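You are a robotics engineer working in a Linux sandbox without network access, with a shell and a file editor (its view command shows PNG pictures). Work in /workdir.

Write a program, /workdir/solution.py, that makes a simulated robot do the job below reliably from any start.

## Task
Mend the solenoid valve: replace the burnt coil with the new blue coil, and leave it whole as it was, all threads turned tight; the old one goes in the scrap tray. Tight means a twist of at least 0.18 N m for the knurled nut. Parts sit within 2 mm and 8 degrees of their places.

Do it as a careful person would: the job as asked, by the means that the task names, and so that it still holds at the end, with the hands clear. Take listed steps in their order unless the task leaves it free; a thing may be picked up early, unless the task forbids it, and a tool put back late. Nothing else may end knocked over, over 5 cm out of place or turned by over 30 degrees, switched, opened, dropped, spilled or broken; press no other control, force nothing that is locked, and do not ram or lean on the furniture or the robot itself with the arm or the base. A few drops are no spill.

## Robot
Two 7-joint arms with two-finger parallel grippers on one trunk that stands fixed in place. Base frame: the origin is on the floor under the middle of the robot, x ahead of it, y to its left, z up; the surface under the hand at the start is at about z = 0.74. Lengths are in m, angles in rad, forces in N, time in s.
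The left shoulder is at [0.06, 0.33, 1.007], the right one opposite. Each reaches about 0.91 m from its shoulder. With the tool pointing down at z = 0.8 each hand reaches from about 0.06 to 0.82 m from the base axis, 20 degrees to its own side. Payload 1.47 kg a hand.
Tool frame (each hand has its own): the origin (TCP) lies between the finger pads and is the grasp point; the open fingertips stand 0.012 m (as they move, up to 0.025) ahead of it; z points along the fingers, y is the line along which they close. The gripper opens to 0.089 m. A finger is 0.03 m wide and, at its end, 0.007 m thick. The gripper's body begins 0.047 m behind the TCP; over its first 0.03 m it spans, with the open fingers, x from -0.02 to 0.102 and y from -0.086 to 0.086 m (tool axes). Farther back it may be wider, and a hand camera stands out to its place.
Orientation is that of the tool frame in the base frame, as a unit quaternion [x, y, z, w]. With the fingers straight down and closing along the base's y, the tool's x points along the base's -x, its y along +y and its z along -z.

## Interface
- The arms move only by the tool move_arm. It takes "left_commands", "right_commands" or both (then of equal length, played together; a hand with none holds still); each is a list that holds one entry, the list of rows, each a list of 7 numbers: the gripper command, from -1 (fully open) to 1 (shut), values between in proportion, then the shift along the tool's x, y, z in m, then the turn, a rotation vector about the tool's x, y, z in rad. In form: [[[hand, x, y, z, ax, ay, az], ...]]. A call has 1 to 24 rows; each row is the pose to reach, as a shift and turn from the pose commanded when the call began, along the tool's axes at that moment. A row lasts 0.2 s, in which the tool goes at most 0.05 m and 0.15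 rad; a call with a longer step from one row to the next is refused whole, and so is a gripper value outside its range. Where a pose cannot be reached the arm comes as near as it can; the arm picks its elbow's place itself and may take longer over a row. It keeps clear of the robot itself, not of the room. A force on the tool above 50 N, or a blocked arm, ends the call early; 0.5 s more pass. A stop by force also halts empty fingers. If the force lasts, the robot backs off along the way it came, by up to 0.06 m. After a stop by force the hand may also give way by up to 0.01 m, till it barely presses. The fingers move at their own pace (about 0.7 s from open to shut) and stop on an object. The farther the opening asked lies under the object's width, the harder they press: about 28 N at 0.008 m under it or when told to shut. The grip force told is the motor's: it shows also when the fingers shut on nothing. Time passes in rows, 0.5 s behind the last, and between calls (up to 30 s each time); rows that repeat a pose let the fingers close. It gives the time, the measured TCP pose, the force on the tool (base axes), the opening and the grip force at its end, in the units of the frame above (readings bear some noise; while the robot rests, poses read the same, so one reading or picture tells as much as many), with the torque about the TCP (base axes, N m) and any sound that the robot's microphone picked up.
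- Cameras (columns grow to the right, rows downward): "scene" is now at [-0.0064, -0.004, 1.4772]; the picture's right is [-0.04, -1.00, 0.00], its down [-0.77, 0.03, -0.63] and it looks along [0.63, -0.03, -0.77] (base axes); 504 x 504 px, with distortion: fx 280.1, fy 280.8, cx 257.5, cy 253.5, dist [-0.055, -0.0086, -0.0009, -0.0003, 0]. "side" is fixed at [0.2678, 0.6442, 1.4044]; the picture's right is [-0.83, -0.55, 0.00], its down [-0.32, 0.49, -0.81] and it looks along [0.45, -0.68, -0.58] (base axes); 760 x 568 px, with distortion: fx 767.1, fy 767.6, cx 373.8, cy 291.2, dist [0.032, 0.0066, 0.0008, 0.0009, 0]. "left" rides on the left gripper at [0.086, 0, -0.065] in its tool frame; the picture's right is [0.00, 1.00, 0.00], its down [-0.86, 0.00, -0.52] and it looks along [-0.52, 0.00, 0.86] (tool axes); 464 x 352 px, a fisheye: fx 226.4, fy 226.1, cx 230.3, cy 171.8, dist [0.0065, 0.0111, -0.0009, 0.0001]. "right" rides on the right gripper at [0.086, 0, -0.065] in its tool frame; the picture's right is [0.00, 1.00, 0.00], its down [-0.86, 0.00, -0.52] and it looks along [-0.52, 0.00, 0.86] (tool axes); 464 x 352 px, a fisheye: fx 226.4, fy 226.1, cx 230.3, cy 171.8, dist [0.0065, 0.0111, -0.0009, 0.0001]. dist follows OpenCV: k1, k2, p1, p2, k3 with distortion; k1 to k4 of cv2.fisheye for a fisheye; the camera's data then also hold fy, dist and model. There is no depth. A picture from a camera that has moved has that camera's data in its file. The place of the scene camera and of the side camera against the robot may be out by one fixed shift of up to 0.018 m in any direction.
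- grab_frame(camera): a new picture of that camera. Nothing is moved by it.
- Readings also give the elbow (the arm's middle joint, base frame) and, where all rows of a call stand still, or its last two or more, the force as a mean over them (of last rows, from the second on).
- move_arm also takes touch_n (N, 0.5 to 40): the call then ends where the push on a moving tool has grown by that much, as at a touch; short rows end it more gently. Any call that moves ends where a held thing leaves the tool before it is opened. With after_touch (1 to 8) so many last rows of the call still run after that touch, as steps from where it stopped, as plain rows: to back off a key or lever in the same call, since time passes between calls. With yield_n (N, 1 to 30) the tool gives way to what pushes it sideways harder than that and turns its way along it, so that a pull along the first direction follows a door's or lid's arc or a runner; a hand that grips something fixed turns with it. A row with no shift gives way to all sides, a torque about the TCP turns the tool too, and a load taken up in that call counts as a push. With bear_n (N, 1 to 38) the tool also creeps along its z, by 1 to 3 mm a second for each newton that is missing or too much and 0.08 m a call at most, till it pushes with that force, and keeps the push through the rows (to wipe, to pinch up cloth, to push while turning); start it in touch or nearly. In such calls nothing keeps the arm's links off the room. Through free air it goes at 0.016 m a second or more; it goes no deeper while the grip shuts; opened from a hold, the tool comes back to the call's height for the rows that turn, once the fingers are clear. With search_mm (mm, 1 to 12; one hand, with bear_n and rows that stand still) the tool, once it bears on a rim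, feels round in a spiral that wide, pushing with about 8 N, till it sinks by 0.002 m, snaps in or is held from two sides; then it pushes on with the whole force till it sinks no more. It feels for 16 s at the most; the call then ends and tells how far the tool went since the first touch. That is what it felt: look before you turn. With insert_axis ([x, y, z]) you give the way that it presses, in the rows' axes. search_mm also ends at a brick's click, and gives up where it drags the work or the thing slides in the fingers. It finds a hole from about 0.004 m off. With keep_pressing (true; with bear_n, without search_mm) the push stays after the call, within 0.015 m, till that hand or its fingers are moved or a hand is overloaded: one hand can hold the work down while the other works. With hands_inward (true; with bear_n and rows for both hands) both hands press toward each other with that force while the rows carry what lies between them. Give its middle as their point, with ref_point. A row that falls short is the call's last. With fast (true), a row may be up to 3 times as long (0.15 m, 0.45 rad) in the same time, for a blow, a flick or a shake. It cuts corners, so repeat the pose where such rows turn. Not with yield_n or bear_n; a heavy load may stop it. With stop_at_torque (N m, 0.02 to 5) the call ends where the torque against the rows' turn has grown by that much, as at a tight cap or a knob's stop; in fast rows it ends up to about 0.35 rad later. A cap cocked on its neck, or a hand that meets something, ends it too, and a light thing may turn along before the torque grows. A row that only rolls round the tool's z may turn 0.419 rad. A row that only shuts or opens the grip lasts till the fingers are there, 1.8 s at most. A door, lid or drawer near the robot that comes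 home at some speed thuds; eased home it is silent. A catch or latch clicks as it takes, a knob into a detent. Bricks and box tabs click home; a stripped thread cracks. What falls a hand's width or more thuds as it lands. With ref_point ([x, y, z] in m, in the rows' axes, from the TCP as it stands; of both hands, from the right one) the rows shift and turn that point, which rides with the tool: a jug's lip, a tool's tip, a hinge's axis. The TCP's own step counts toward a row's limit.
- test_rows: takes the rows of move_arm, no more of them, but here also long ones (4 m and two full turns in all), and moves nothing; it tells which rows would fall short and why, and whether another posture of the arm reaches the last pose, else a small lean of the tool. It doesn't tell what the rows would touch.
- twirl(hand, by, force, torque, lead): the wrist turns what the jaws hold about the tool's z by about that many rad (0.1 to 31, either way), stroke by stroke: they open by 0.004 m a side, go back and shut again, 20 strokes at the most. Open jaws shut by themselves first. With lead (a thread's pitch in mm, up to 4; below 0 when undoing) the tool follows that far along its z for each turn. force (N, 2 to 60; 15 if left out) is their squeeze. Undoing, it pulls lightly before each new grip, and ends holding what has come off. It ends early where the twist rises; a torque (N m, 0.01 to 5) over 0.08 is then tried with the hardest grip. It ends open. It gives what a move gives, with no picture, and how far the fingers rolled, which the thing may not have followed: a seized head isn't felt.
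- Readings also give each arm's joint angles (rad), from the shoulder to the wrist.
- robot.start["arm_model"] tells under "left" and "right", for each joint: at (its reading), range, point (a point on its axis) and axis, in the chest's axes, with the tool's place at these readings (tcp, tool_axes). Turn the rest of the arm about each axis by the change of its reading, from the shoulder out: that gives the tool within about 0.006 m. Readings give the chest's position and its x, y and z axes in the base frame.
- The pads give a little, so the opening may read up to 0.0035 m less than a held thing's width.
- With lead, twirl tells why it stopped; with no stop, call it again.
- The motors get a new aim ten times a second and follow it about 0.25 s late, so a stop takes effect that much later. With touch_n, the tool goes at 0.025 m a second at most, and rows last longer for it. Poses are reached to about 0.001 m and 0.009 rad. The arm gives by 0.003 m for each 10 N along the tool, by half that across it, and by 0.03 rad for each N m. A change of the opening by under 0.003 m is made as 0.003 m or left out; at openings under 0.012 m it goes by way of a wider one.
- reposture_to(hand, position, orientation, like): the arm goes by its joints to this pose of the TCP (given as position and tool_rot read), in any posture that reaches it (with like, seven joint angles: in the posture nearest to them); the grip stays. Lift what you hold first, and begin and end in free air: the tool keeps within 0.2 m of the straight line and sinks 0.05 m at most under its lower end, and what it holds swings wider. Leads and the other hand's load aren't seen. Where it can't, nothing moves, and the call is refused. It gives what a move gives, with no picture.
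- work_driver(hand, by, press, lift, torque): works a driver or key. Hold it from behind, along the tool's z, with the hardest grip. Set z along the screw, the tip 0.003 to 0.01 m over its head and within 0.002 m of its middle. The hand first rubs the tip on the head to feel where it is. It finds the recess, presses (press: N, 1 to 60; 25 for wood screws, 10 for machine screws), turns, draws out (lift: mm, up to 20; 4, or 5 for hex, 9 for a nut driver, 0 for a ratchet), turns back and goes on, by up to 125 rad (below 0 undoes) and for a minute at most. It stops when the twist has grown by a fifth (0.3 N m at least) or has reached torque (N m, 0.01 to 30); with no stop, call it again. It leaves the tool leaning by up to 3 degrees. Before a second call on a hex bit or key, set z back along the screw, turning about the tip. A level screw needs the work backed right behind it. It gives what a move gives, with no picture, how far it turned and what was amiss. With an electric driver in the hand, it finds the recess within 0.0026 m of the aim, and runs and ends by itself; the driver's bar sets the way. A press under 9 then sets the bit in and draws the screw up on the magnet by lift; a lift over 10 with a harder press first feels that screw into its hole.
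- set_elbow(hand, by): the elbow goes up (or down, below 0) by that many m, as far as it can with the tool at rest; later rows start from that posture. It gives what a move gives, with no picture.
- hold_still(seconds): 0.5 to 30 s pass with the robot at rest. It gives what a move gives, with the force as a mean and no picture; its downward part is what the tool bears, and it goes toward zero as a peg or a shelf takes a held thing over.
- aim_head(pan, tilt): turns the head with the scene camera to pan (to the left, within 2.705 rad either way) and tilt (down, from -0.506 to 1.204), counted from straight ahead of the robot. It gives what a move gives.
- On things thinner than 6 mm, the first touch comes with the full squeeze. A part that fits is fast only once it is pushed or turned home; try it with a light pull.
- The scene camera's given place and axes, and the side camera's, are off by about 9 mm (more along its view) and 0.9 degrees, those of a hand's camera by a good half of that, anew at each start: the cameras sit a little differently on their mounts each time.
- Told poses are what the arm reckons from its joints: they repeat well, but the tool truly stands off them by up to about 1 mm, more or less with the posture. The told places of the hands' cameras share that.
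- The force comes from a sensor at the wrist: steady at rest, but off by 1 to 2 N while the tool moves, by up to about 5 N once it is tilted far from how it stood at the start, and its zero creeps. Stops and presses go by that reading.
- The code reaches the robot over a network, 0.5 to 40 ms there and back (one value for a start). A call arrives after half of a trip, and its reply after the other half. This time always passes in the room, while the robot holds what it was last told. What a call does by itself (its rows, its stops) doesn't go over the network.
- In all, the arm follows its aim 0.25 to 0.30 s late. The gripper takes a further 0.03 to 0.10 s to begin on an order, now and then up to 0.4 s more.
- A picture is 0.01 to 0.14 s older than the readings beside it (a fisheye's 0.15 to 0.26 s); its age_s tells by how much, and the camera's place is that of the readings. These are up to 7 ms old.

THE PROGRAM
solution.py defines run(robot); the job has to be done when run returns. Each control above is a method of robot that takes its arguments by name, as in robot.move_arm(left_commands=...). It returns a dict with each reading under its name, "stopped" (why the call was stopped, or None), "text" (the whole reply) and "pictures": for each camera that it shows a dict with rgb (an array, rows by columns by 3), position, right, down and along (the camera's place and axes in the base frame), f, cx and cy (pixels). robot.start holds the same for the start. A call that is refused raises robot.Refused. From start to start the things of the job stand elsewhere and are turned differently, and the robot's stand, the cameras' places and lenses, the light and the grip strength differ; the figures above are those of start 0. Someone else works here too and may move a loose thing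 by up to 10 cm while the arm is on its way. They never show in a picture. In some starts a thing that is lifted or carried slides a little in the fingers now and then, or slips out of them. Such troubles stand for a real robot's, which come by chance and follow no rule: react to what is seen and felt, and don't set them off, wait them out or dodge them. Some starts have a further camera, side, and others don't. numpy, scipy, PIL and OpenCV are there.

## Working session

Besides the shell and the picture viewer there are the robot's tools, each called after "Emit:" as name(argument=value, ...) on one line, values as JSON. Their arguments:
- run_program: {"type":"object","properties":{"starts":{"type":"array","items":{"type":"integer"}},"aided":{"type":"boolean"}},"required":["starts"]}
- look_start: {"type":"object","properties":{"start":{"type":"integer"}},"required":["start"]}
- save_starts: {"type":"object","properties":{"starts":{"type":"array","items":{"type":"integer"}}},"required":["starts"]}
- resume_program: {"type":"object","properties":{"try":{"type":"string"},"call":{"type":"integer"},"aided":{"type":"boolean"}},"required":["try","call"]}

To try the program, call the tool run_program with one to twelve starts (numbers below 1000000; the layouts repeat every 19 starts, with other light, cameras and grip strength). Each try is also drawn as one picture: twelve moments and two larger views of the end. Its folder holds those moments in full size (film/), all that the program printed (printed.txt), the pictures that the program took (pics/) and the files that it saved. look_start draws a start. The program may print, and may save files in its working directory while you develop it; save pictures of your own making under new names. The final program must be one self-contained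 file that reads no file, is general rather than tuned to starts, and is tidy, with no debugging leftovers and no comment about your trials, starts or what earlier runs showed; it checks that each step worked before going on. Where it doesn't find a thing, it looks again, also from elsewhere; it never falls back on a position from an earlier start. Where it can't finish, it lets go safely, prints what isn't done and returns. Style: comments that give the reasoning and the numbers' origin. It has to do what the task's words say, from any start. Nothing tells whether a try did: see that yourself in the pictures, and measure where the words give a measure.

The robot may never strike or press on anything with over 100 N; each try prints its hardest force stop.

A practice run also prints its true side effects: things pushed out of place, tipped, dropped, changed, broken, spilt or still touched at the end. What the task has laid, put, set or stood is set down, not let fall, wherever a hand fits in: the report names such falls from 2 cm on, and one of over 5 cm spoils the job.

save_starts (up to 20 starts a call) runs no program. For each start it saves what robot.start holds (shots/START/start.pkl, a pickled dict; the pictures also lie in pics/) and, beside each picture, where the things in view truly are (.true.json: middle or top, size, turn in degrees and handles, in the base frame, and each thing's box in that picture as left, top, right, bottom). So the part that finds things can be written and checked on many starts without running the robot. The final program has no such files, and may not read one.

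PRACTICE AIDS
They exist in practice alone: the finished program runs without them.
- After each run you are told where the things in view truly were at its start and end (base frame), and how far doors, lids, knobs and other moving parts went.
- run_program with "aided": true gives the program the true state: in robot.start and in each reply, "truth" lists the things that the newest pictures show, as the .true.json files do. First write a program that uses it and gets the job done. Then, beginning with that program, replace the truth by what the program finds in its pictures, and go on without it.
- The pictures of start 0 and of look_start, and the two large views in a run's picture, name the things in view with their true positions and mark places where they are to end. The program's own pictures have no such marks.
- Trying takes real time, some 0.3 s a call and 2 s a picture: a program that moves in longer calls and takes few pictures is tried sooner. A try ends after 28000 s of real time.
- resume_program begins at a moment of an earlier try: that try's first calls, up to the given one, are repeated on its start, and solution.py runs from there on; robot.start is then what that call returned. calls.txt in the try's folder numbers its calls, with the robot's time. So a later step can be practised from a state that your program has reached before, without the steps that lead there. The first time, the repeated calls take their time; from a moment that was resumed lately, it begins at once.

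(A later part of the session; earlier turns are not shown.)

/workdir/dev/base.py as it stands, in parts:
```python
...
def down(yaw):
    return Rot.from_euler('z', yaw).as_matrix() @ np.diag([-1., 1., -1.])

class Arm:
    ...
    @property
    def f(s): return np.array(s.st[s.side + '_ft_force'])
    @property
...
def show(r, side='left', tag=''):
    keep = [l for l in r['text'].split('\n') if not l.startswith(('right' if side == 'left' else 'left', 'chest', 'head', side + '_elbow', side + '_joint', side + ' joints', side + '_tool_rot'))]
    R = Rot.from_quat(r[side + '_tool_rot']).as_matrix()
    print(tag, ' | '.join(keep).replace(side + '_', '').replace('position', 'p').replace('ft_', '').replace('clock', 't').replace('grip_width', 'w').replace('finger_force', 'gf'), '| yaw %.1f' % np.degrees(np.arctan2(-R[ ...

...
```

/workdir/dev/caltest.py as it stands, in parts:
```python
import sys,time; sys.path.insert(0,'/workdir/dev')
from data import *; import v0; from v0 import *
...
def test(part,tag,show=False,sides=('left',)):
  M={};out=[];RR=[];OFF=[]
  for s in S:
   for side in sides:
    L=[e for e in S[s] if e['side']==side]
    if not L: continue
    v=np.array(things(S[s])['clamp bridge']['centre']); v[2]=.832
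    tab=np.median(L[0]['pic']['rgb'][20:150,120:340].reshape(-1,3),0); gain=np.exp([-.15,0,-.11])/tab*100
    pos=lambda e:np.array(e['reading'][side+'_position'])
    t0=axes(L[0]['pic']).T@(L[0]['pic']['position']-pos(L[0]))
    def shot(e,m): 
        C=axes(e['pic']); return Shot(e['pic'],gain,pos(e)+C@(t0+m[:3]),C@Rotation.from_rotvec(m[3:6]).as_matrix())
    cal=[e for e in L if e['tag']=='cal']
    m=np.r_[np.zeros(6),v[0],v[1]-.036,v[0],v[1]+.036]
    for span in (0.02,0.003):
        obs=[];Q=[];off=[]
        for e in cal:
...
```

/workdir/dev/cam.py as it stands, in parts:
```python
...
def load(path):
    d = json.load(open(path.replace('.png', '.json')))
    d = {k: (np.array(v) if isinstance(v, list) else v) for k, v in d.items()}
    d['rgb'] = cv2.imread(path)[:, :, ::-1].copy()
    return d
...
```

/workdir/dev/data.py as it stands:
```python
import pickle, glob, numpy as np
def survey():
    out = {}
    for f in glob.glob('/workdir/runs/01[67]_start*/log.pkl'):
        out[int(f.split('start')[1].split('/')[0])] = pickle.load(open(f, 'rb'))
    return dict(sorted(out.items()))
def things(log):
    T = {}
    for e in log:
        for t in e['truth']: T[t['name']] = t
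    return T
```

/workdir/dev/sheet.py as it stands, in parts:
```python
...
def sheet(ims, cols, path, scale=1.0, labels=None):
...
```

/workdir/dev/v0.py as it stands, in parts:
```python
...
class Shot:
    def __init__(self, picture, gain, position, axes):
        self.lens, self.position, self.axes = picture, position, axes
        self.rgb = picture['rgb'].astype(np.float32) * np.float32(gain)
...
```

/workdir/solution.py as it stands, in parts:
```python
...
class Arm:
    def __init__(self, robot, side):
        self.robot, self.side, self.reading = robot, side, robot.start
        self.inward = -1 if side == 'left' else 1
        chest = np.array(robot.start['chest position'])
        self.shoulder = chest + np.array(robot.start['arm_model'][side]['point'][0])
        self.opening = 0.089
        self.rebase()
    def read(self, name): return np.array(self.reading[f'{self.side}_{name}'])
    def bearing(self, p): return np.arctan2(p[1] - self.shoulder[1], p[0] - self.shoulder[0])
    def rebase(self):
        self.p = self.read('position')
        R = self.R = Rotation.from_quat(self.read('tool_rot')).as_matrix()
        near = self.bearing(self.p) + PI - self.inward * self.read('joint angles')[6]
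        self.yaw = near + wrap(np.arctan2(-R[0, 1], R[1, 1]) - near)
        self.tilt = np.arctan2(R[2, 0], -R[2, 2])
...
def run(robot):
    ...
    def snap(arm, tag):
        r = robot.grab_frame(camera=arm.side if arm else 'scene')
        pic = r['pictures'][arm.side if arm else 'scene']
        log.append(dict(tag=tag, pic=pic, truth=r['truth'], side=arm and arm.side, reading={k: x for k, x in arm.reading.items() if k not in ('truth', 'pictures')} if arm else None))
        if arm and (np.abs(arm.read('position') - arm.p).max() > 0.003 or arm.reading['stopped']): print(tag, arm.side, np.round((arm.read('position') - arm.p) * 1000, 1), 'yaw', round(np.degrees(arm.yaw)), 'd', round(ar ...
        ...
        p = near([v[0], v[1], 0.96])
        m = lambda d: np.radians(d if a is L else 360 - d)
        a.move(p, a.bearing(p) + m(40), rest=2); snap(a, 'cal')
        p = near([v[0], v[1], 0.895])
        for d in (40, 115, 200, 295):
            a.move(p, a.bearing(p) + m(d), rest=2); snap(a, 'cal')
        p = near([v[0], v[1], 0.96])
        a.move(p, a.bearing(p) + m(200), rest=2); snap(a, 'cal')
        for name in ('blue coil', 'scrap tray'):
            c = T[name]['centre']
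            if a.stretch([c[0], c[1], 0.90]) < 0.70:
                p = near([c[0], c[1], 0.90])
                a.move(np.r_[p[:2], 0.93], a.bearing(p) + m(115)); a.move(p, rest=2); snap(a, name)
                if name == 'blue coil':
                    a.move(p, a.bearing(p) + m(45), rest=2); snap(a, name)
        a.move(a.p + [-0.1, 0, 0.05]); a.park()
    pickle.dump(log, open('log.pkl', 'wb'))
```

View /tmp/s1.png

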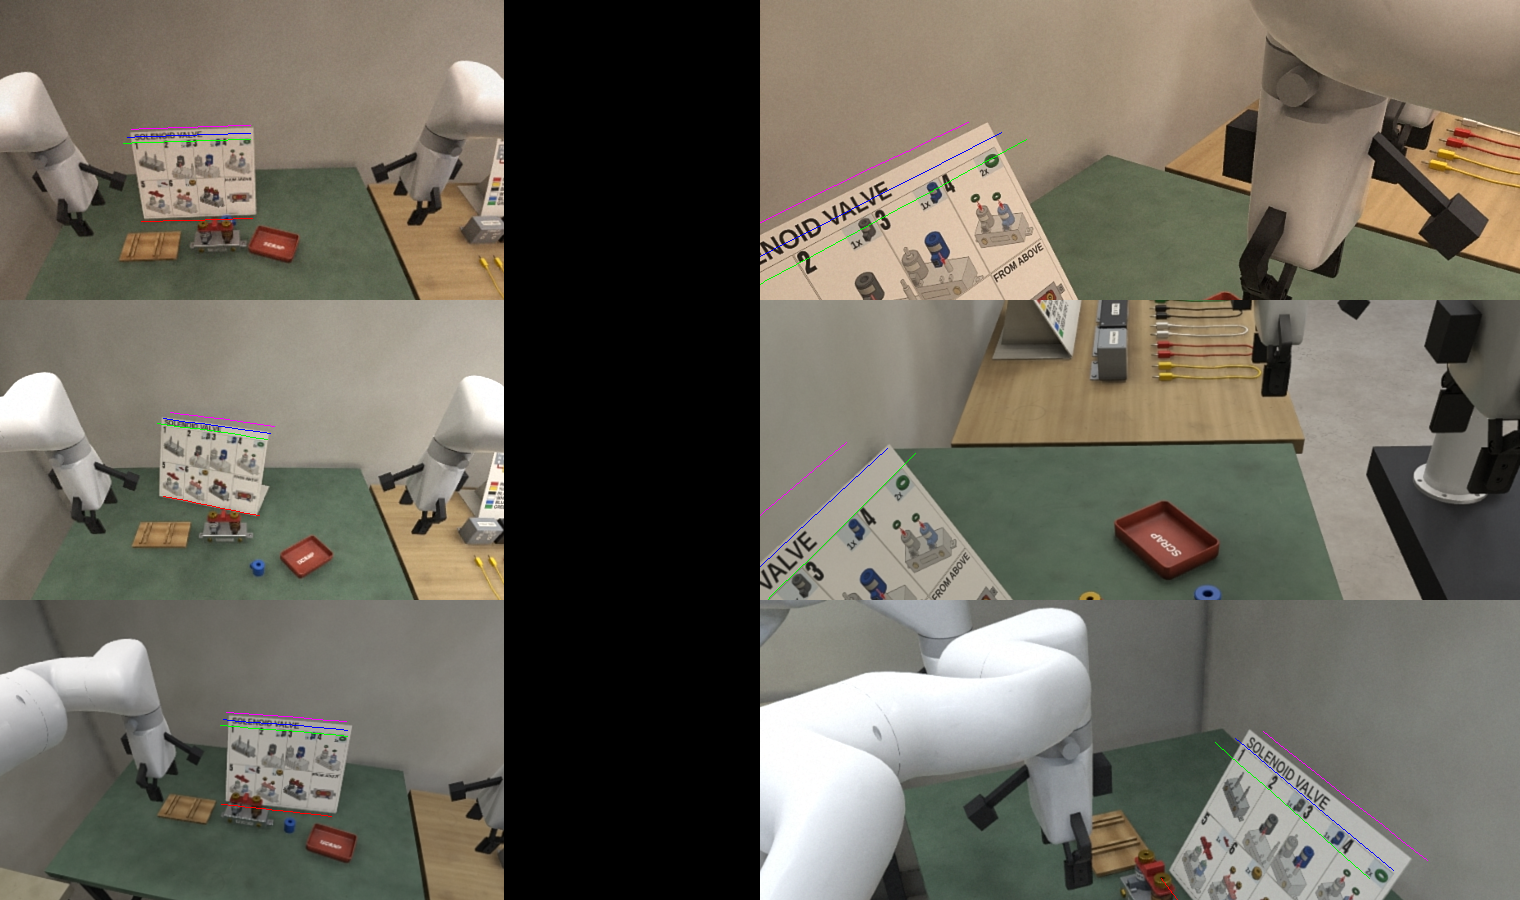

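```bash
mkdir -p /workdir/src; cd /workdir/src; cat > a_vision.py <<'E'
"""Mend the solenoid valve: swap its burnt coil for the new blue one.

The valve has two stems. Each carries a coil and a seal ring; a bridge lies across both and two
knurled nuts hold it down. Nuts, bridge and the burnt coil's ring are laid on the table, the
burnt coil goes into the scrap tray, and all is put back in reverse order around the new coil.

The fits leave about a millimetre, less than the cameras' told places are good for. So each hand
camera is first calibrated on the two nuts, and each part is measured before it is taken and again
in the fingers. Lengths are in m, angles in rad, places in the base frame.
"""
import cv2
import numpy as np
from scipy.ndimage import gaussian_filter1d
from scipy.optimize import least_squares
from scipy.spatial.transform import Rotation

PI = np.pi
DEGREE = PI / 180
UP = np.array([0.0, 0.0, 1.0])

# The valve's measures; heights count from the table.
STEM_GAP = 0.072
BODY_TOP = 0.040
STUD_TOP = 0.100
PITCH = 0.00125  # an M8 thread


class Mishap(Exception):
    """A step went wrong in a way that a new look and a new try may put right."""


class Stuck(Exception):
    """The job cannot go on."""


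def wrap(angle):
    return (angle + PI) % (2 * PI) - PI


def heading(angle):
    return np.array([np.cos(angle), np.sin(angle), 0.0])


def spin(angle):
    return np.c_[heading(angle), heading(angle + PI / 2), UP]


def direction(vector):
    return np.arctan2(vector[1], vector[0])


def apart(a, b):
    """The distance of two places as seen from above."""
    return np.hypot(a[0] - b[0], a[1] - b[1])


def at_height(place, z):
    return np.array([place[0], place[1], z])


# ---------------------------------------------------------------------------------- seeing

# For each colour: the mix of red, green and blue that brings it out and is nil for any grey, and
# its ranges of log(red / green) and log(blue / green), which shading leaves alone.
COLOURS = {
    'brass': ((0, 1, -1), (-0.12, 0.6), (-9, -0.6)),
    'red': ((1, -1, 0), (0.5, 9), (-0.5, 0.4)),
    'blue': ((-0.5, -0.5, 1), (-9, -0.15), (0.35, 9)),
    'green': ((-1, 1, 0), (-9, -0.42), (-9, -0.1)),
    'brown': ((1, 0, -1), (0.12, 0.5), (-0.7, -0.12)),
    'table': ((-1, 1, 0), (-0.33, -0.04), (-0.25, 0.02)),
}
TABLE_RGB = 100 * np.exp([-0.15, 0, -0.11])  # the table's green under a light that leaves paper white

# The part of the table that is searched and mapped, as a grid of cells.
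CELL = 0.0025
GRID = np.dstack(np.meshgrid(np.arange(0.2, 1.0, CELL), np.arange(-0.6, 0.7, CELL), 0.0, indexing='ij'))


def tint(rgb, colour):
    """How much of a colour there is. Gamma is undone, so that blur does not shift an edge."""
    return (rgb / 100) ** 2.2 @ np.float32(COLOURS[colour][0])


def matches(rgb, colour):
    _, reds, blues = COLOURS[colour]
    red, green, blue = np.moveaxis(np.log(rgb + 1), -1, 0)
    lit = rgb.max(-1) > 14  # darker pixels are mostly grain
    return lit & (reds[0] < red - green) & (red - green < reds[1]) & (blues[0] < blue - green) & (blue - green < blues[1])


def white_balance(table_pixels):
    """Gains that undo a camera's colour cast, from pixels that mostly show the table."""
    return np.float32(TABLE_RGB / np.maximum(np.median(table_pixels.reshape(-1, 3), axis=0), 1))


def told_axes(picture):
    return np.c_[picture['right'], picture['down'], picture['along']]


def cells(places):
    """The grid's indices for places."""
    index = np.rint((np.asarray(places)[..., :2] - GRID[0, 0, :2]) / CELL).astype(int)
    return tuple(np.moveaxis(np.clip(index, 0, np.array(GRID.shape[:2]) - 1), -1, 0))


class Shot:
    """A picture, with the place and axes (right, down, along) of the camera that took it."""

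    def __init__(self, picture, gain, position, axes):
        self.lens, self.position, self.axes = picture, np.array(position), axes
        self.rgb = picture['rgb'].astype(np.float32) * gain

    def pixels(self, points):
        x, y, z = np.moveaxis((points - self.position) @ self.axes, -1, 0)
        k = self.lens['dist']
        off_axis = np.hypot(x, y) + 1e-12
        angle = np.arctan2(off_axis, z)
        if self.lens['model'] == 'fisheye':
            scale = angle * np.polyval([*k[3::-1], 1], angle ** 2) / off_axis
            u, v = x * scale, y * scale
        else:
            scale = np.tan(np.minimum(angle, 1.1)) / off_axis  # farther out the lens model folds back
            x, y = x * scale, y * scale
            r2 = x * x + y * y
            scale = np.polyval([k[4], k[1], k[0], 1], r2) + 2 * (k[2] * y + k[3] * x)
            u, v = x * scale + k[3] * r2, y * scale + k[2] * r2
        return np.stack([self.lens['f'] * u + self.lens['cx'], self.lens['fy'] * v + self.lens['cy']], -1)

    def sample(self, points):
        """The colours seen towards a 2-d array of points; black outside the picture."""
        return cv2.remap(self.rgb, self.pixels(points).astype(np.float32), None, cv2.INTER_LINEAR)

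    def onto(self, points, z):
        """Where the lines of sight through the points meet the height z."""
        sight = points - self.position
        return self.position + sight * (z - self.position[2]) / sight[..., 2:]

    def patches(self, colour, z, least):
        """Patches of a colour, taken to lie at height z: (middle, area, direction of the long side)."""
        mask = matches(self.sample(GRID + z * UP), colour).astype(np.uint8)
        mask = cv2.morphologyEx(mask, cv2.MORPH_CLOSE, np.ones((3, 3), np.uint8))
        found = []
        for contour in cv2.findContours(mask.T.copy(), cv2.RETR_EXTERNAL, cv2.CHAIN_APPROX_NONE)[0]:
            area = (cv2.contourArea(contour) + len(contour) / 2) * CELL ** 2
            if area > least:
                middle, sides, angle = cv2.minAreaRect(contour)
                place = at_height(GRID[0, 0, :2] + CELL * np.array(middle), z)
                found.append((place, area, angle * DEGREE + (sides[1] > sides[0]) * PI / 2))
        return sorted(found, key=lambda patch: -patch[1])


def rim(radius, z, wall=0.0, x=0.0):
    """Edge points of a round top face, or of a hole in it if the radius is negative.

    A row is the point, its level normal away from the material, and how far down the outline
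    moves where the wall under the edge faces the camera (0 if the edge itself stays distinct).
    """
    outward = np.array([heading(a) for a in np.arange(48) * PI / 24])
    return np.c_[abs(radius) * outward + [x, 0, z], np.sign(radius) * outward, np.full(48, wall)]


def side(start, end, z, wall, count):
    """Edge points, as in rim, along a straight side that has the material on its left."""
    normal = heading(direction(np.subtract(end, start)) - PI / 2)
    return np.array([[*point, z, *normal, wall] for point in np.linspace(start, end, count)])


class Part:
    """What a kind of part looks like and how it is held. Its foot is the middle of its underside."""

    def __init__(self, colour, edges, height, extent, width, squeeze, tips, period):
        self.colour, self.edges, self.height = colour, np.vstack(edges), height
        self.face = self.edges[0, 2]  # height of the face by which it is found
        self.extent = extent  # half its length and half its width
        self.width, self.squeeze = width, squeeze  # where it is gripped, and the opening asked there
        self.tips = tips  # height of the fingertips over its foot
        self.period = period  # the turn after which it looks the same; 0 if it is round

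    def outline(self, shot, foot, yaw):
        points, normals = foot + self.edges[:, :3] @ spin(yaw).T, self.edges[:, 3:6] @ spin(yaw).T
        facing = np.sum((shot.position - points) * normals, axis=1) > 0
        return points - np.outer(facing * self.edges[:, 6], UP), normals

    def search(self, shot, foot, span, yaws):
        """The best match of the outline within span of foot, to 1 mm: (score, foot, yaw)."""
        z, step = foot[2] + self.face, 0.001
        half = int(1.1 * np.abs(self.edges[:, :2]).max() / step) + 15
        n = int(span / step) + half
        i, j = np.mgrid[-n:n + 1, -n:n + 1]
        rgb = shot.sample(at_height(foot, z) + step * np.dstack([i, j, 0 * i]))
        level, mask = np.maximum(tint(rgb, self.colour), 0), matches(rgb, self.colour).astype(np.float32)
        best = (-np.inf, foot, yaws[0])
        for yaw in yaws:
            points, normals = self.outline(shot, foot, yaw)
            inner, outer = bands = np.zeros((2, 2 * half + 1, 2 * half + 1), np.float32)
            for band, shift in zip(bands, (-0.0015, 0.0015)):
                index = np.rint((shot.onto(points + shift * normals, z) - foot)[:, :2] / step).astype(int) + half
                np.add.at(band, tuple(np.clip(index, 0, 2 * half).T), 1 / len(index))
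            inside, outside, share = (cv2.matchTemplate(image, band, cv2.TM_CCORR)
                                      for image, band in ((level, inner), (level, outer), (mask, inner)))
            score = share * (inside - outside) / (inside + 0.01)
            a, b = np.unravel_index(score.argmax(), score.shape)
            if score[a, b] > best[0]:
                best = (score[a, b], foot + step * np.array([a + half - n, b + half - n, 0]), yaw)
        return best

    def refine(self, shot, foot, yaw, slack):
        """Fits the outline to the picture's edges: (share of it that fits, foot, yaw).

        The height may change by about slack; only the part's size in the picture tells it.
        """
        steps, rows = np.linspace(-0.003, 0.003, 61), np.arange(len(self.edges))
        z, swell = foot[2], 0.0  # sharpening and glare move all edges outward or inward alike
        for reach in (0.0015, 0.001, 0.0007, 0.0007):
            points, normals = self.outline(shot, foot, yaw)
            rgb = shot.sample(points[:, None] + normals[:, None] * (steps + swell)[:, None])
            level = tint(rgb, self.colour)
            fall = -gaussian_filter1d(level, 3, axis=1, order=1)
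            edge = np.argmax(fall * np.exp(-(steps / reach) ** 2 / 8), axis=1)
            inner, outer = (rows, np.maximum(edge - 12, 0)), (rows, np.minimum(edge + 12, 60))
            contrast = (level[inner] - level[outer]) / max(np.median(level[:, 15]), 0.005)
            distinct = matches(rgb[inner], self.colour) * np.clip(2 * contrast, 0, 1)
            # How far each edge point moves along its normal with x, y, z, yaw and swell.
            slant = (points - shot.position) / (shot.position[2] - points[:, 2:])
            effect = np.c_[normals[:, :2], np.sum(normals * slant, axis=1), np.cross(points - foot, normals)[:, 2], 1 + 0 * rows]
            stiffness = np.array([0.01, 0.01, 0.0005 / slack, 0.0003, 1]) ** 2
            pull = stiffness * [0, 0, foot[2] - z, 0, swell]
            change = np.zeros(5)
            for _ in range(6):
                weight = distinct / (1 + (2 * (steps[edge] - effect @ change) / reach) ** 2) ** 2
                change = np.linalg.solve(effect.T * weight @ effect + np.diag(stiffness), effect.T * weight @ steps[edge] - pull)
            foot, yaw, swell = foot + change[:3], yaw + change[3], swell + change[4]
        return weight.mean(), foot, yaw

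    def measure(self, shot, foot, yaw, span, swing=0.0, slack=1e-6):
        """(foot, yaw) of such a part within span and swing of a guess, or None if there is none."""
        count = int(min(swing, self.period / 2) / (4 * DEGREE))
        score, foot, yaw = self.search(shot, foot, span, yaw + 4 * DEGREE * np.arange(-count, count + 1))
        share, foot, yaw = self.refine(shot, foot, yaw, slack)
        return (foot, yaw) if score > 0.3 and share > 0.2 else None


def coil(colour):
    """A coil is 39 mm across, less the chamfer of its top; its connector points along its own x."""
    connector = [side((0.021, -0.008), (0.031, -0.008), 0.019, 0.017, 12), side((0.031, 0.008), (0.021, 0.008), 0.019, 0.017, 12),
                 side((0.0325, -0.006), (0.0325, 0.006), 0.019, 0.017, 8)]
    return Part(colour, [rim(0.0184, 0.042), rim(-0.0074, 0.042), *connector], 0.042, (0.02, 0.02), 0.039, 0.030, 0.024, 2 * PI)


def bridge_edges():
    """The plate is 112 by 34 mm; the handle hides the middle of its long sides."""
    half = [rim(-0.005, 0.005, 0.005, STEM_GAP / 2), side((0.018, -0.017), (0.048, -0.017), 0.005, 0.005, 12),
            side((0.056, -0.009), (0.056, 0.009), 0.005, 0.005, 12), side((0.048, 0.017), (0.018, 0.017), 0.005, 0.005, 12)]
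    return half + [edges * [-1, -1, 1, -1, -1, 1, 1] for edges in half]


# The jaws press hardest from 8 mm under a part's width; the rubber ring is taken more lightly.
NUT = Part('brass', [rim(0.0135, 0.016), rim(-0.0046, 0.016)], 0.016, (0.014, 0.014), 0.028, 0.020, 0.003, 0)
RING = Part('green', [rim(0.0135, 0.005, 0.004), rim(-0.007, 0.005, 0.004)], 0.005, (0.014, 0.014), 0.028, 0.0255, 0.0008, 0)
BRIDGE = Part('red', bridge_edges(), 0.023, (0.056, 0.017), 0.014, 0.004, 0.008, PI)
NEW_COIL, OLD_COIL = coil('blue'), coil('brown')

# The stack on a stem, from the body up.
RING_SEAT = BODY_TOP + NEW_COIL.height
BRIDGE_SEAT = RING_SEAT + RING.height
NUT_SEAT = BRIDGE_SEAT + BRIDGE.face
NUT_TOP = NUT_SEAT + NUT.height


def find_nuts(shot, z):
    """The tops, at height z, of two brass patches a stem gap apart with red between them.

    The leaflet's drawings of the valve are smaller than life, so they do not pass.
    """
    patches = [place for place, area, _ in shot.patches('brass', z, 0.0002) if area < 0.0015]
    for k, a in enumerate(patches):
        for b in patches[:k]:
            between = np.linspace(a, b, 21)[None, 7:14]
            if abs(apart(a, b) - STEM_GAP) < 0.012 and matches(shot.sample(between), 'red').mean() > 0.5:
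                return np.array(sorted([a, b], key=lambda place: place[1]))
    return None
E
cat > /tmp/a.py <<'E'
import sys; sys.path.insert(0,'/workdir/dev'); sys.path.insert(0,'/workdir/src')
from data import *; from a_vision import *; from sheet import *; import cam
np.set_printoptions(precision=2, suppress=True, linewidth=200)
S=survey(); M=pickle.load(open('/workdir/dev/mounts.pkl','rb'))
def hs(s,e):
    gain,t0,m=M[s,e['side']]; C=told_axes(e['pic'])
    return Shot(e['pic'],np.float32(gain),np.array(e['reading'][e['side']+'_position'])+C@(t0+m[:3]),C@Rotation.from_rotvec(m[3:6]).as_matrix())
ims=[];Y=[]
for s in S:
    T=things(S[s]); v=np.array(T['clamp bridge']['centre']); p=S[s][0]['pic']
    sh=Shot(p,1,p['position'],told_axes(p)); g=white_balance(sh.sample(GRID[40:200,120:400]+.74*UP)); sh=Shot(p,g,p['position'],told_axes(p))
    n=find_nuts(sh,.848); n2=find_nuts(hs(s,S[s][2]),.848)
    if n is not None: sh.position+=(v-n.mean(0))*[1,1,0]
    print(s,None if n is None else (n.mean(0)-v)[:2]*1000,None if n2 is None else (n2.mean(0)-v)[:2]*1000,'blue',[(np.round((a-T['blue coil']['centre'])[:2]*1000).tolist(),round(b*1e6)) for a,b,c in sh.patches('blue',.77,.0001)[:3]],'tray',[(np.round((a-T['scrap tray']['centre'])[:2]*1000).tolist(),round(b*1e6),round(np.degrees(c)-T['scrap tray']['yaw'])%180) for a,b,c in sh.patches('red',.762,.006)])
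    rgb=sh.sample(GRID+.74*UP); im=np.clip(rgb,0,255).astype(np.uint8); im[matches(rgb,'table')]=(0,0,80); ims.append(im[::-1,::-1])
    c=np.array(T['blue coil']['centre']); y=np.radians(T['blue coil']['yaw']-90); c[:2]-=.0065*np.array([np.cos(y),np.sin(y)]); c[2]=.74
    for e in S[s]:
        if e['tag']=='blue coil':
            h=hs(s,e); r=NEW_COIL.measure(h,c,0,.02,PI); view=np.degrees(wrap(direction(h.position-c)-y))
            Y.append((abs(view),np.degrees(wrap(r[1]-y)) if r else 999))
print(np.array(sorted(Y)).T.round(1))
sheet(ims,5,'/tmp/s1.png',.7,list(S))
E
python3 /tmp/a.py
```

```text
0 [ 6.44 -7.81] [-1.38  0.63] blue [([14.0, -5.0], 1062)] tray [([5.0, -2.0], 18588, 0)]
1 [20.3   9.25] [-0.87 -1.  ] blue [([-2.0, -9.0], 2300), ([213.0, 109.0], 244)] tray [([-5.0, -11.0], 19588, 0)]
2 [28.11  8.31] [-0.75  0.  ] blue [([-13.0, 2.0], 2569), ([192.0, 51.0], 206)] tray [([-10.0, -5.0], 19163, 0)]
3 [12.38  8.75] [-2.62  0.  ] blue [([-7.0, -1.0], 2456), ([324.0, -105.0], 206)] tray [([-0.0, -8.0], 19269, 1)]
4 [ 0.4  12.02] [-1.38  0.  ] blue [([14.0, -4.0], 1106), ([143.0, -150.0], 156)] tray [([1.0, -3.0], 18369, 1)]
5 [-35.19   0.44] [-0.75  0.  ] blue [([1.0, 6.0], 1856), ([271.0, 104.0], 125)] tray [([12.0, 6.0], 15875, 0)]
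6 [-22.    -8.12] [-0.75  0.  ] blue [([-6.0, -0.0], 2088)] tray [([2.0, 6.0], 16969, 0)]
7 [3.27 4.  ] [-0.75  0.  ] blue [([-9.0, -1.0], 1988), ([276.0, 148.0], 113)] tray [([-2.0, -1.0], 17713, 0)]
8 [-15.12  18.13] [-0.12  0.63] blue [([15.0, -3.0], 1325), ([-24.0, 2.0], 563), ([364.0, 65.0], 106)] tray [([1.0, -1.0], 18469, 0)]
9 [-9.38 16.63] [-1.38  0.  ] blue [([20.0, 3.0], 1312), ([-23.0, -7.0], 569), ([380.0, -119.0], 131)] tray [([4.0, -2.0], 18612, 1)]
10 [ 5.88 11.13] [-2.62 -0.63] blue [([33.0, 17.0], 138), ([226.0, 8.0], 125)] tray [([3.0, -4.0], 18338, 1)]
11 [-8.25  7.5 ] [-0.44 -0.31] blue [([-3.0, -2.0], 2138)] tray [([6.0, 0.0], 17575, 1)]
12 [  3.07 -13.22] [-3.25  0.  ] blue [([23.0, 3.0], 1219), ([153.0, -46.0], 125)] tray [([0.0, -1.0], 18088, 0)]
13 [26.13 22.5 ] [-0.13  0.63] blue [([-4.0, -5.0], 2862), ([187.0, 127.0], 106)] tray [([0.0, -11.0], 19588, 1)]
14 [-6.06  2.81] [-1.37 -1.25] blue [([-4.0, 1.0], 2669)] tray [([2.0, -2.0], 18219, 0)]
15 [-10.87  10.88] [-0.12 -0.62] blue [([-1.0, -2.0], 1988)] tray [([0.0, -1.0], 17581, 0)]
16 [ 10.19 -11.56] [-0.44 -0.31] blue [([-8.0, 1.0], 2250), ([178.0, -14.0], 113)] tray [([-1.0, 2.0], 18294, 0)]
17 [-12.37   1.13] [-1.06 -0.31] blue [([-5.0, -2.0], 2081), ([195.0, 73.0], 138)] tray [([-1.0, 3.0], 17488, 0)]
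18 [37.25  1.88] [-1.38  0.  ] blue [([30.0, 5.0], 894), ([187.0, -51.0], 144)] tray [([-4.0, -5.0], 19044, 1)]
[[  2.    3.8   7.   12.7  12.9  19.5  19.9  20.6  21.2  26.7  28.7  29.7  29.9  31.3  32.2  34.2  41.6  45.2  51.1  59.   61.5  63.4  66.3  67.   79.4  80.2  85.   87.5  88.2  93.6  93.9  94.4
   95.   95.3  97.8  99.1 100.5 114.6 114.8 116.1 129.1 129.7 134.  140.5 141.2 144.4 146.  151.2 155.6 170.  170.7 171.8 172.1 172.7]
 [ -2.    1.    1.   -0.1   0.5   1.6   0.6   0.2  -1.7  -0.7   0.3   0.9   0.4  -1.6  -0.2   0.7  -1.5  -1.7   0.9  -1.7   1.2  -1.9  -1.4  -0.1   0.8  -0.1   2.1   0.7  -2.3   1.5  -0.3   0.5
    0.4  -0.2   1.4  -1.1  -0.5  -0.7   0.2   1.2   7.    2.2  -6.6   1.2   2.9   0.6   0.3 -15.6   8.8   1.3  -0.3  -2.2  -7.5   0. ]]
```

View /tmp/s1.png

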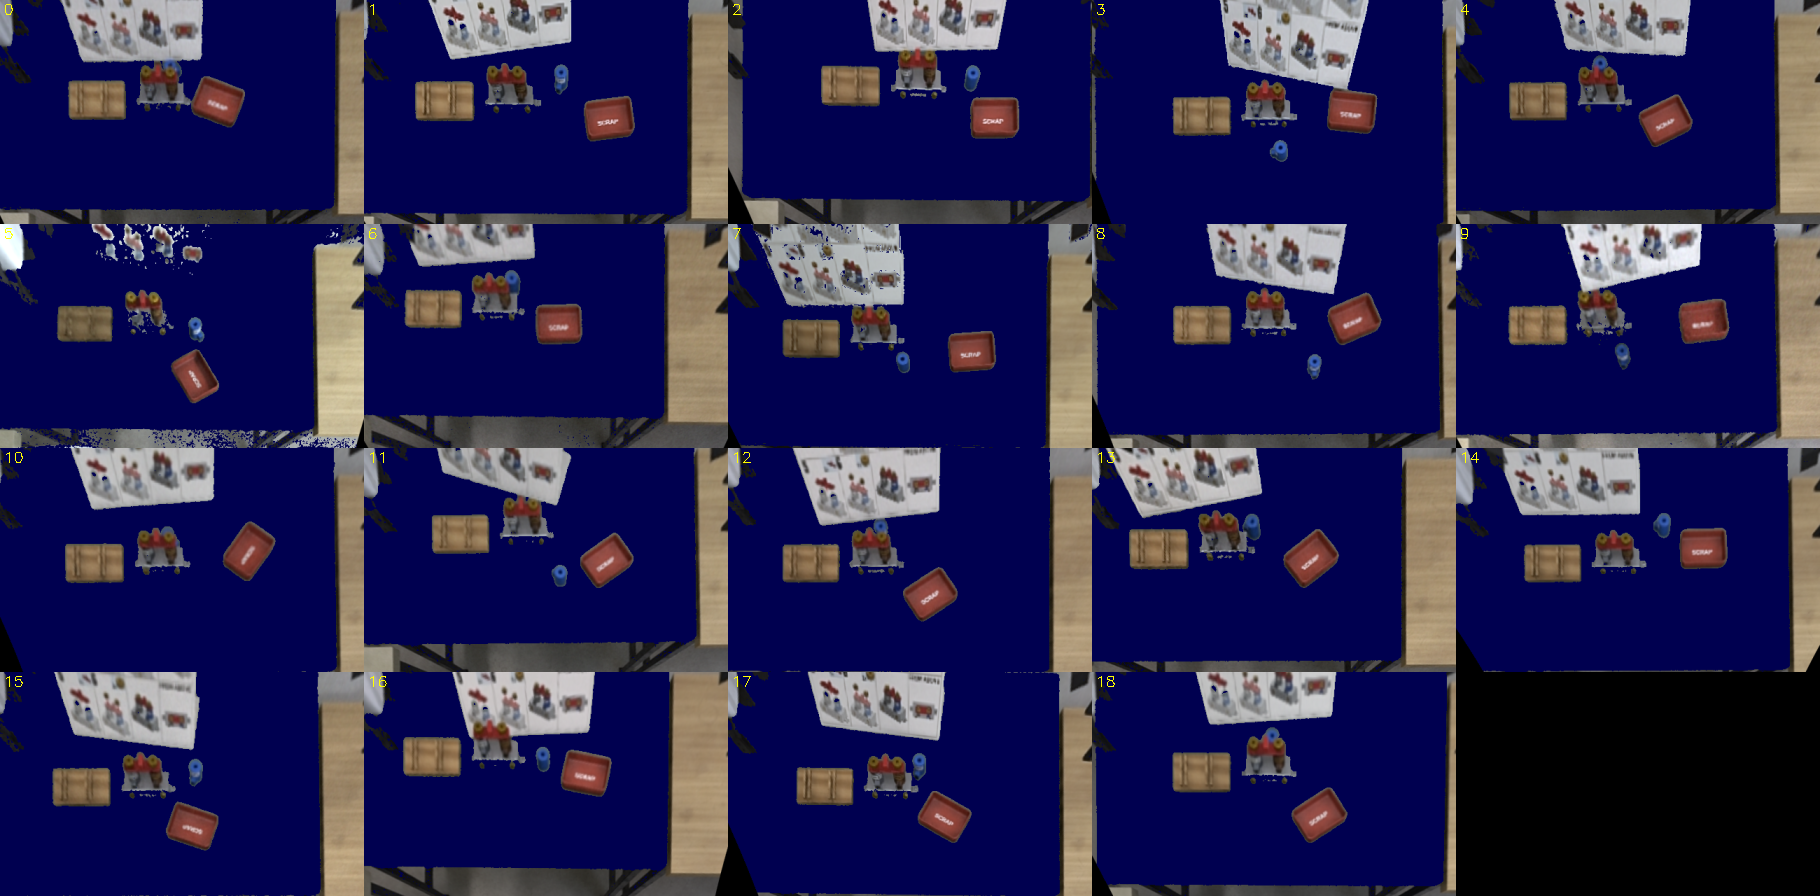

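```bash
cd /workdir/src; cat > b_motion.py <<'E'


# ---------------------------------------------------------------------------------- moving

WIDEST = 0.089
REACH = 0.638  # of Arm.stretch; the elbow is straight at 0.649


def hand_axes(yaw, tilt=0.0):
    """The tool's axes with the fingers down. At yaw 0 they close along y, the camera towards the
    robot; tilt leans them about the line along which they close."""
    return Rotation.from_euler('ZY', [yaw, PI + tilt]).as_matrix()


def fingertips(opening):
    """How far the tips stand ahead of the TCP: 12 mm when open, 25 mm at most, on 55 mm links."""
    return np.sqrt(0.055 ** 2 - (opening / 2 - 0.009) ** 2) - 0.030


def hand_underside(opening):
    """Points, in the tool's axes, of the fingers, their links and the gripper's body with its camera."""
    def sheet(xs, ys, z):
        return [(x, y * sign, z) for x in xs for y in ys for sign in (-1, 1)]

    tip, inner, across = fingertips(opening), opening / 2, np.linspace(-0.015, 0.015, 5)
    return np.array(sheet(across, (inner, inner + 0.007), tip) + sheet(across, [inner + 0.013], tip - 0.012)
                    + sheet(across, inner + np.linspace(0.015, 0.035, 4), tip - 0.04)
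                    + sheet(np.linspace(-0.02, 0.102, 16), np.linspace(0.004, 0.086, 11), -0.047))


class Arm:
    """One arm with its camera. Rows count from the commanded pose, so that pose is kept here."""

    def __init__(self, robot, side):
        self.robot, self.side, self.reading = robot, side, robot.start
        self.inward = -1 if side == 'left' else 1
        self.shoulder = np.array(robot.start['chest position']) + robot.start['arm_model'][side]['point'][0]
        self.opening, self.held, self.parked = WIDEST, None, False
        self.gain, self.stems = None, None
        picture = robot.start['pictures'][side]
        # The camera's place from the TCP and the turn to add to its told axes, both in those axes.
        self.told_mount = np.r_[told_axes(picture).T @ (picture['position'] - self.read('position')), 0, 0, 0]
        self.mount = self.told_mount
        self.rebase()

    def read(self, name):
        return np.array(self.reading[f'{self.side}_{name}'])

    def rebase(self):
        """Takes the measured pose for the commanded one."""
        self.place, self.axes = self.read('position'), Rotation.from_quat(self.read('tool_rot')).as_matrix()
        by_wrist = self.bearing(self.place) + PI - self.inward * self.read('joint angles')[6]
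        self.yaw = by_wrist + wrap(direction(self.axes[:, 1]) - PI / 2 - by_wrist)
        self.tilt = np.arctan2(self.axes[2, 0], -self.axes[2, 2])

    def bearing(self, place):
        return direction(place - self.shoulder)

    def roll(self, place, yaw):
        """Yaw counted from the arm's own plane. The wrist's stop lies within 25 degrees of 0."""
        return (yaw - self.bearing(place)) % (2 * PI)

    def awkwardness(self, place, yaw):
        """0 with the camera on the inner side of the arm, where the posture is easiest."""
        return abs(self.roll(place, yaw) - PI - self.inward * PI / 2)

    def stretch(self, place, yaw=0.0, tilt=0.0):
        """From shoulder to wrist, which lies 0.247 behind the TCP and 0.076 off the fingers' line."""
        along = hand_axes(yaw, tilt)[:, 2]
        span = place - 0.247 * along - self.shoulder
        return np.hypot(span @ along, np.linalg.norm(span - (span @ along) * along) - 0.076)

    def reaches(self, place, yaw, tilt=0.0):
        return 0.25 < self.stretch(place, yaw, tilt) <= REACH and abs(self.roll(place, yaw) - PI) <= 141 * DEGREE

    def within_reach(self, place, yaw=0.0, tilt=0.0):
        """The place itself, or the nearest one at its height that the arm reaches."""
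        back = -0.002 * heading(self.bearing(place))
        for _ in range(300):
            if self.stretch(place, yaw, tilt) <= REACH:
                break
            place = place + back
        return place

    def play(self, poses, **options):
        """Runs through poses (opening, place, yaw, tilt); True if a touch or twist asked for ended it."""
        rows = []
        for opening, place, yaw, tilt in poses:
            turn = Rotation.from_matrix(self.axes.T @ hand_axes(yaw, tilt)).as_rotvec()
            rows.append(np.r_[np.clip(1 - 2 * opening / WIDEST, -1, 1), (place - self.place) @ self.axes, turn].tolist())
        self.reading = self.robot.move_arm(**{f'{self.side}_commands': [rows]}, **options)
        self.opening, self.place, self.yaw, self.tilt = poses[-1]
        self.axes, self.parked = hand_axes(self.yaw, self.tilt), False
        stopped = self.reading['stopped']
        if stopped or 'bear_n' in options:
            self.rebase()
        if self.held and self.read('grip_width') < self.held.width - 0.0015:
            thing, self.held = self.held, None
            thing.seated, thing.astray = False, True
            raise Mishap(f'the {thing.name} slipped out of the fingers')
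        if stopped and not options:
            raise Mishap(f'the {self.side} arm was stopped: {stopped}')
        return bool(stopped)

    def move(self, place, yaw=None, tilt=None, rest=0, sweep=0.135, **options):
        """Goes straight to a pose, in rows of at most 40 mm and sweep rad, and stays there for rest rows."""
        start = np.r_[self.place, self.yaw, self.tilt]
        way = np.r_[place, self.yaw if yaw is None else yaw, self.tilt if tilt is None else tilt] - start
        count = int(max(np.linalg.norm(way[:3]) / 0.04, np.linalg.norm(way[3:]) / sweep)) + 1
        steps = [start + way * min(k / count, 1) for k in range(1, count + rest + 1)]
        poses = [(self.opening, step[:3], step[3], step[4]) for step in steps]
        return any(self.play(poses[k:k + 24], **options) for k in range(0, len(poses), 24))

    def settle(self, place, yaw=None):
        """Goes to a pose and takes out what play in the joints and long ways have left: to 0.3 mm."""
        yaw, tilt = self.yaw if yaw is None else yaw, self.tilt
        tilt = tilt if abs(tilt) > 0.04 else 0.0
        for _ in range(4):
            self.move(place, yaw, tilt, rest=2)
            self.rebase()
            if np.linalg.norm(self.place - place) < 0.0003 and np.hypot(self.yaw - yaw, self.tilt - tilt) < 0.005:
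                return
        if np.linalg.norm(self.place - place) > 0.002:
            raise Mishap(f'the {self.side} arm fell short')

    def rise(self, by, force):
        """Moves straight up (or down) until it feels that force; True if it did."""
        return self.move(self.place + by * UP, touch_n=force)

    def grip(self, opening):
        self.play([(opening, self.place, self.yaw, self.tilt)])

    def park(self):
        """Goes high and to its own side, out of the scene camera's view. The elbow is brought up
        into the arm's plane: only from there does the first joint allow the whole table."""
        place = at_height(self.shoulder + [0.39, -0.02 * self.inward, 0], 1.06)
        axes = hand_axes(self.bearing(place) + PI + self.inward * PI / 2)
        self.reading = self.robot.reposture_to(hand=self.side, position=place.tolist(), orientation=Rotation.from_matrix(axes).as_quat().tolist(),
                                               like=[-0.05, -0.30, 0, 2.08, 0, 1.36, -PI / 2])
        self.rebase()
        self.parked = True

    def snap(self):
        """A picture and the TCP's place. Two still rows outlast the picture's age."""
        self.move(self.place, rest=1)
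        picture = self.robot.grab_frame(camera=self.side)['pictures'][self.side]
        if self.gain is None:
            self.gain = white_balance(picture['rgb'][20:150, 60:-60])
        return picture, self.read('position')

    def camera(self, picture, place, mount):
        axes = told_axes(picture)
        return place + axes @ mount[:3], axes @ Rotation.from_rotvec(mount[3:]).as_matrix()

    def shot(self, picture, place):
        return Shot(picture, self.gain, *self.camera(picture, place, self.mount))

    def look(self):
        return self.shot(*self.snap())

    def calibrate(self, snaps, z):
        """Fits the camera's mount and the stems' places so that all pictures show the nuts' tops,
        at height z, on the stems. Returns the number of sightings that agree to 1 mm."""
        sightings = []
        for picture, place in snaps:
            shot = self.shot(picture, place)
            for k, stem in enumerate(self.stems):
                seen = NUT.measure(shot, at_height(stem, z - NUT.height), 0.0, 0.025)
                if seen:
                    sightings.append((picture, place, k, (seen[0] + NUT.height * UP - shot.position) @ shot.axes))

        def misses(unknowns):
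            found = []
            for picture, place, k, sight in sightings:
                position, axes = self.camera(picture, place, unknowns[:6])
                sight = axes @ sight
                found.append((position + sight * (z - position[2]) / sight[2])[:2] - unknowns[6:].reshape(2, 2)[k])
            return np.reshape(found, (-1, 2))

        def residuals(unknowns):
            # Each term is divided by its likely error; the mount's is the one the maker states.
            return np.r_[misses(unknowns).ravel() / 0.0003, (unknowns[:6] - self.told_mount) / np.repeat([0.006, 0.01], 3),
                         (apart(unknowns[6:8], unknowns[8:]) - STEM_GAP) / 0.0002]

        best = least_squares(residuals, np.r_[self.mount, self.stems[:, :2].ravel()], loss='soft_l1', x_scale=0.001).x
        self.mount, self.stems = best[:6], np.c_[best[6:].reshape(2, 2), [0, 0]]
        return np.sum(np.linalg.norm(misses(best), axis=1) < 0.001)
E
cat > c_job.py <<'E'


# ---------------------------------------------------------------------------------- the job

TRAY_FLOOR, TRAY_RIM, TRAY_EXTENT = 0.004, 0.030, (0.075, 0.055)
STROKE = 80 * DEGREE  # the fingers' swing about a nut; farther round they would meet the bridge's handle
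TWIST = 0.29  # N m. The task asks for 0.18, and the reading is noisy by 0.02.
TRIES = 6


class Thing:
    """One loose part: where its foot is, how it is turned, and how it lies in the hand that holds it."""

    def __init__(self, name, part, foot, yaw, seated=True):
        self.name, self.part, self.foot, self.yaw = name, part, foot, yaw
        self.seated = seated  # on the valve, where it belongs
        self.astray = False  # lost from the hand, so it may lie anywhere
        self.offset, self.twist, self.width = np.zeros(3), 0.0, part.width

    def grasp(self, yaw, tilt):
        """The TCP's place for taking it."""
        return self.foot + self.part.tips * UP - fingertips(self.part.width) * hand_axes(yaw, tilt)[:, 2]


def footprint(middle, yaw, extent):
    """The grid's cells that a box (or a disc, if it is as long as wide) covers."""
    along, across, _ = np.moveaxis(np.abs((GRID - at_height(middle, 0)) @ spin(yaw)), -1, 0)
    return np.hypot(along, across) < extent[0] if extent[0] == extent[1] else (along < extent[0]) & (across < extent[1])


class Job:
    def __init__(self, robot):
        self.robot = robot
        self.arms = [Arm(robot, 'left'), Arm(robot, 'right')]
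        self.table = 0.74  # as the task gives it, until a touch tells it better
        self.scene_gain, self.scene_shift = None, np.zeros(3)
        self.fixed = np.zeros(GRID.shape[:2])  # heights of what does not move
        self.bare = np.ones(GRID.shape[:2], bool)
        self.things, self.tray = [], None

    # ------------------------------------------------------------------------------ finding the way

    def heights(self, without=None):
        """A map of how high things stand over the table."""
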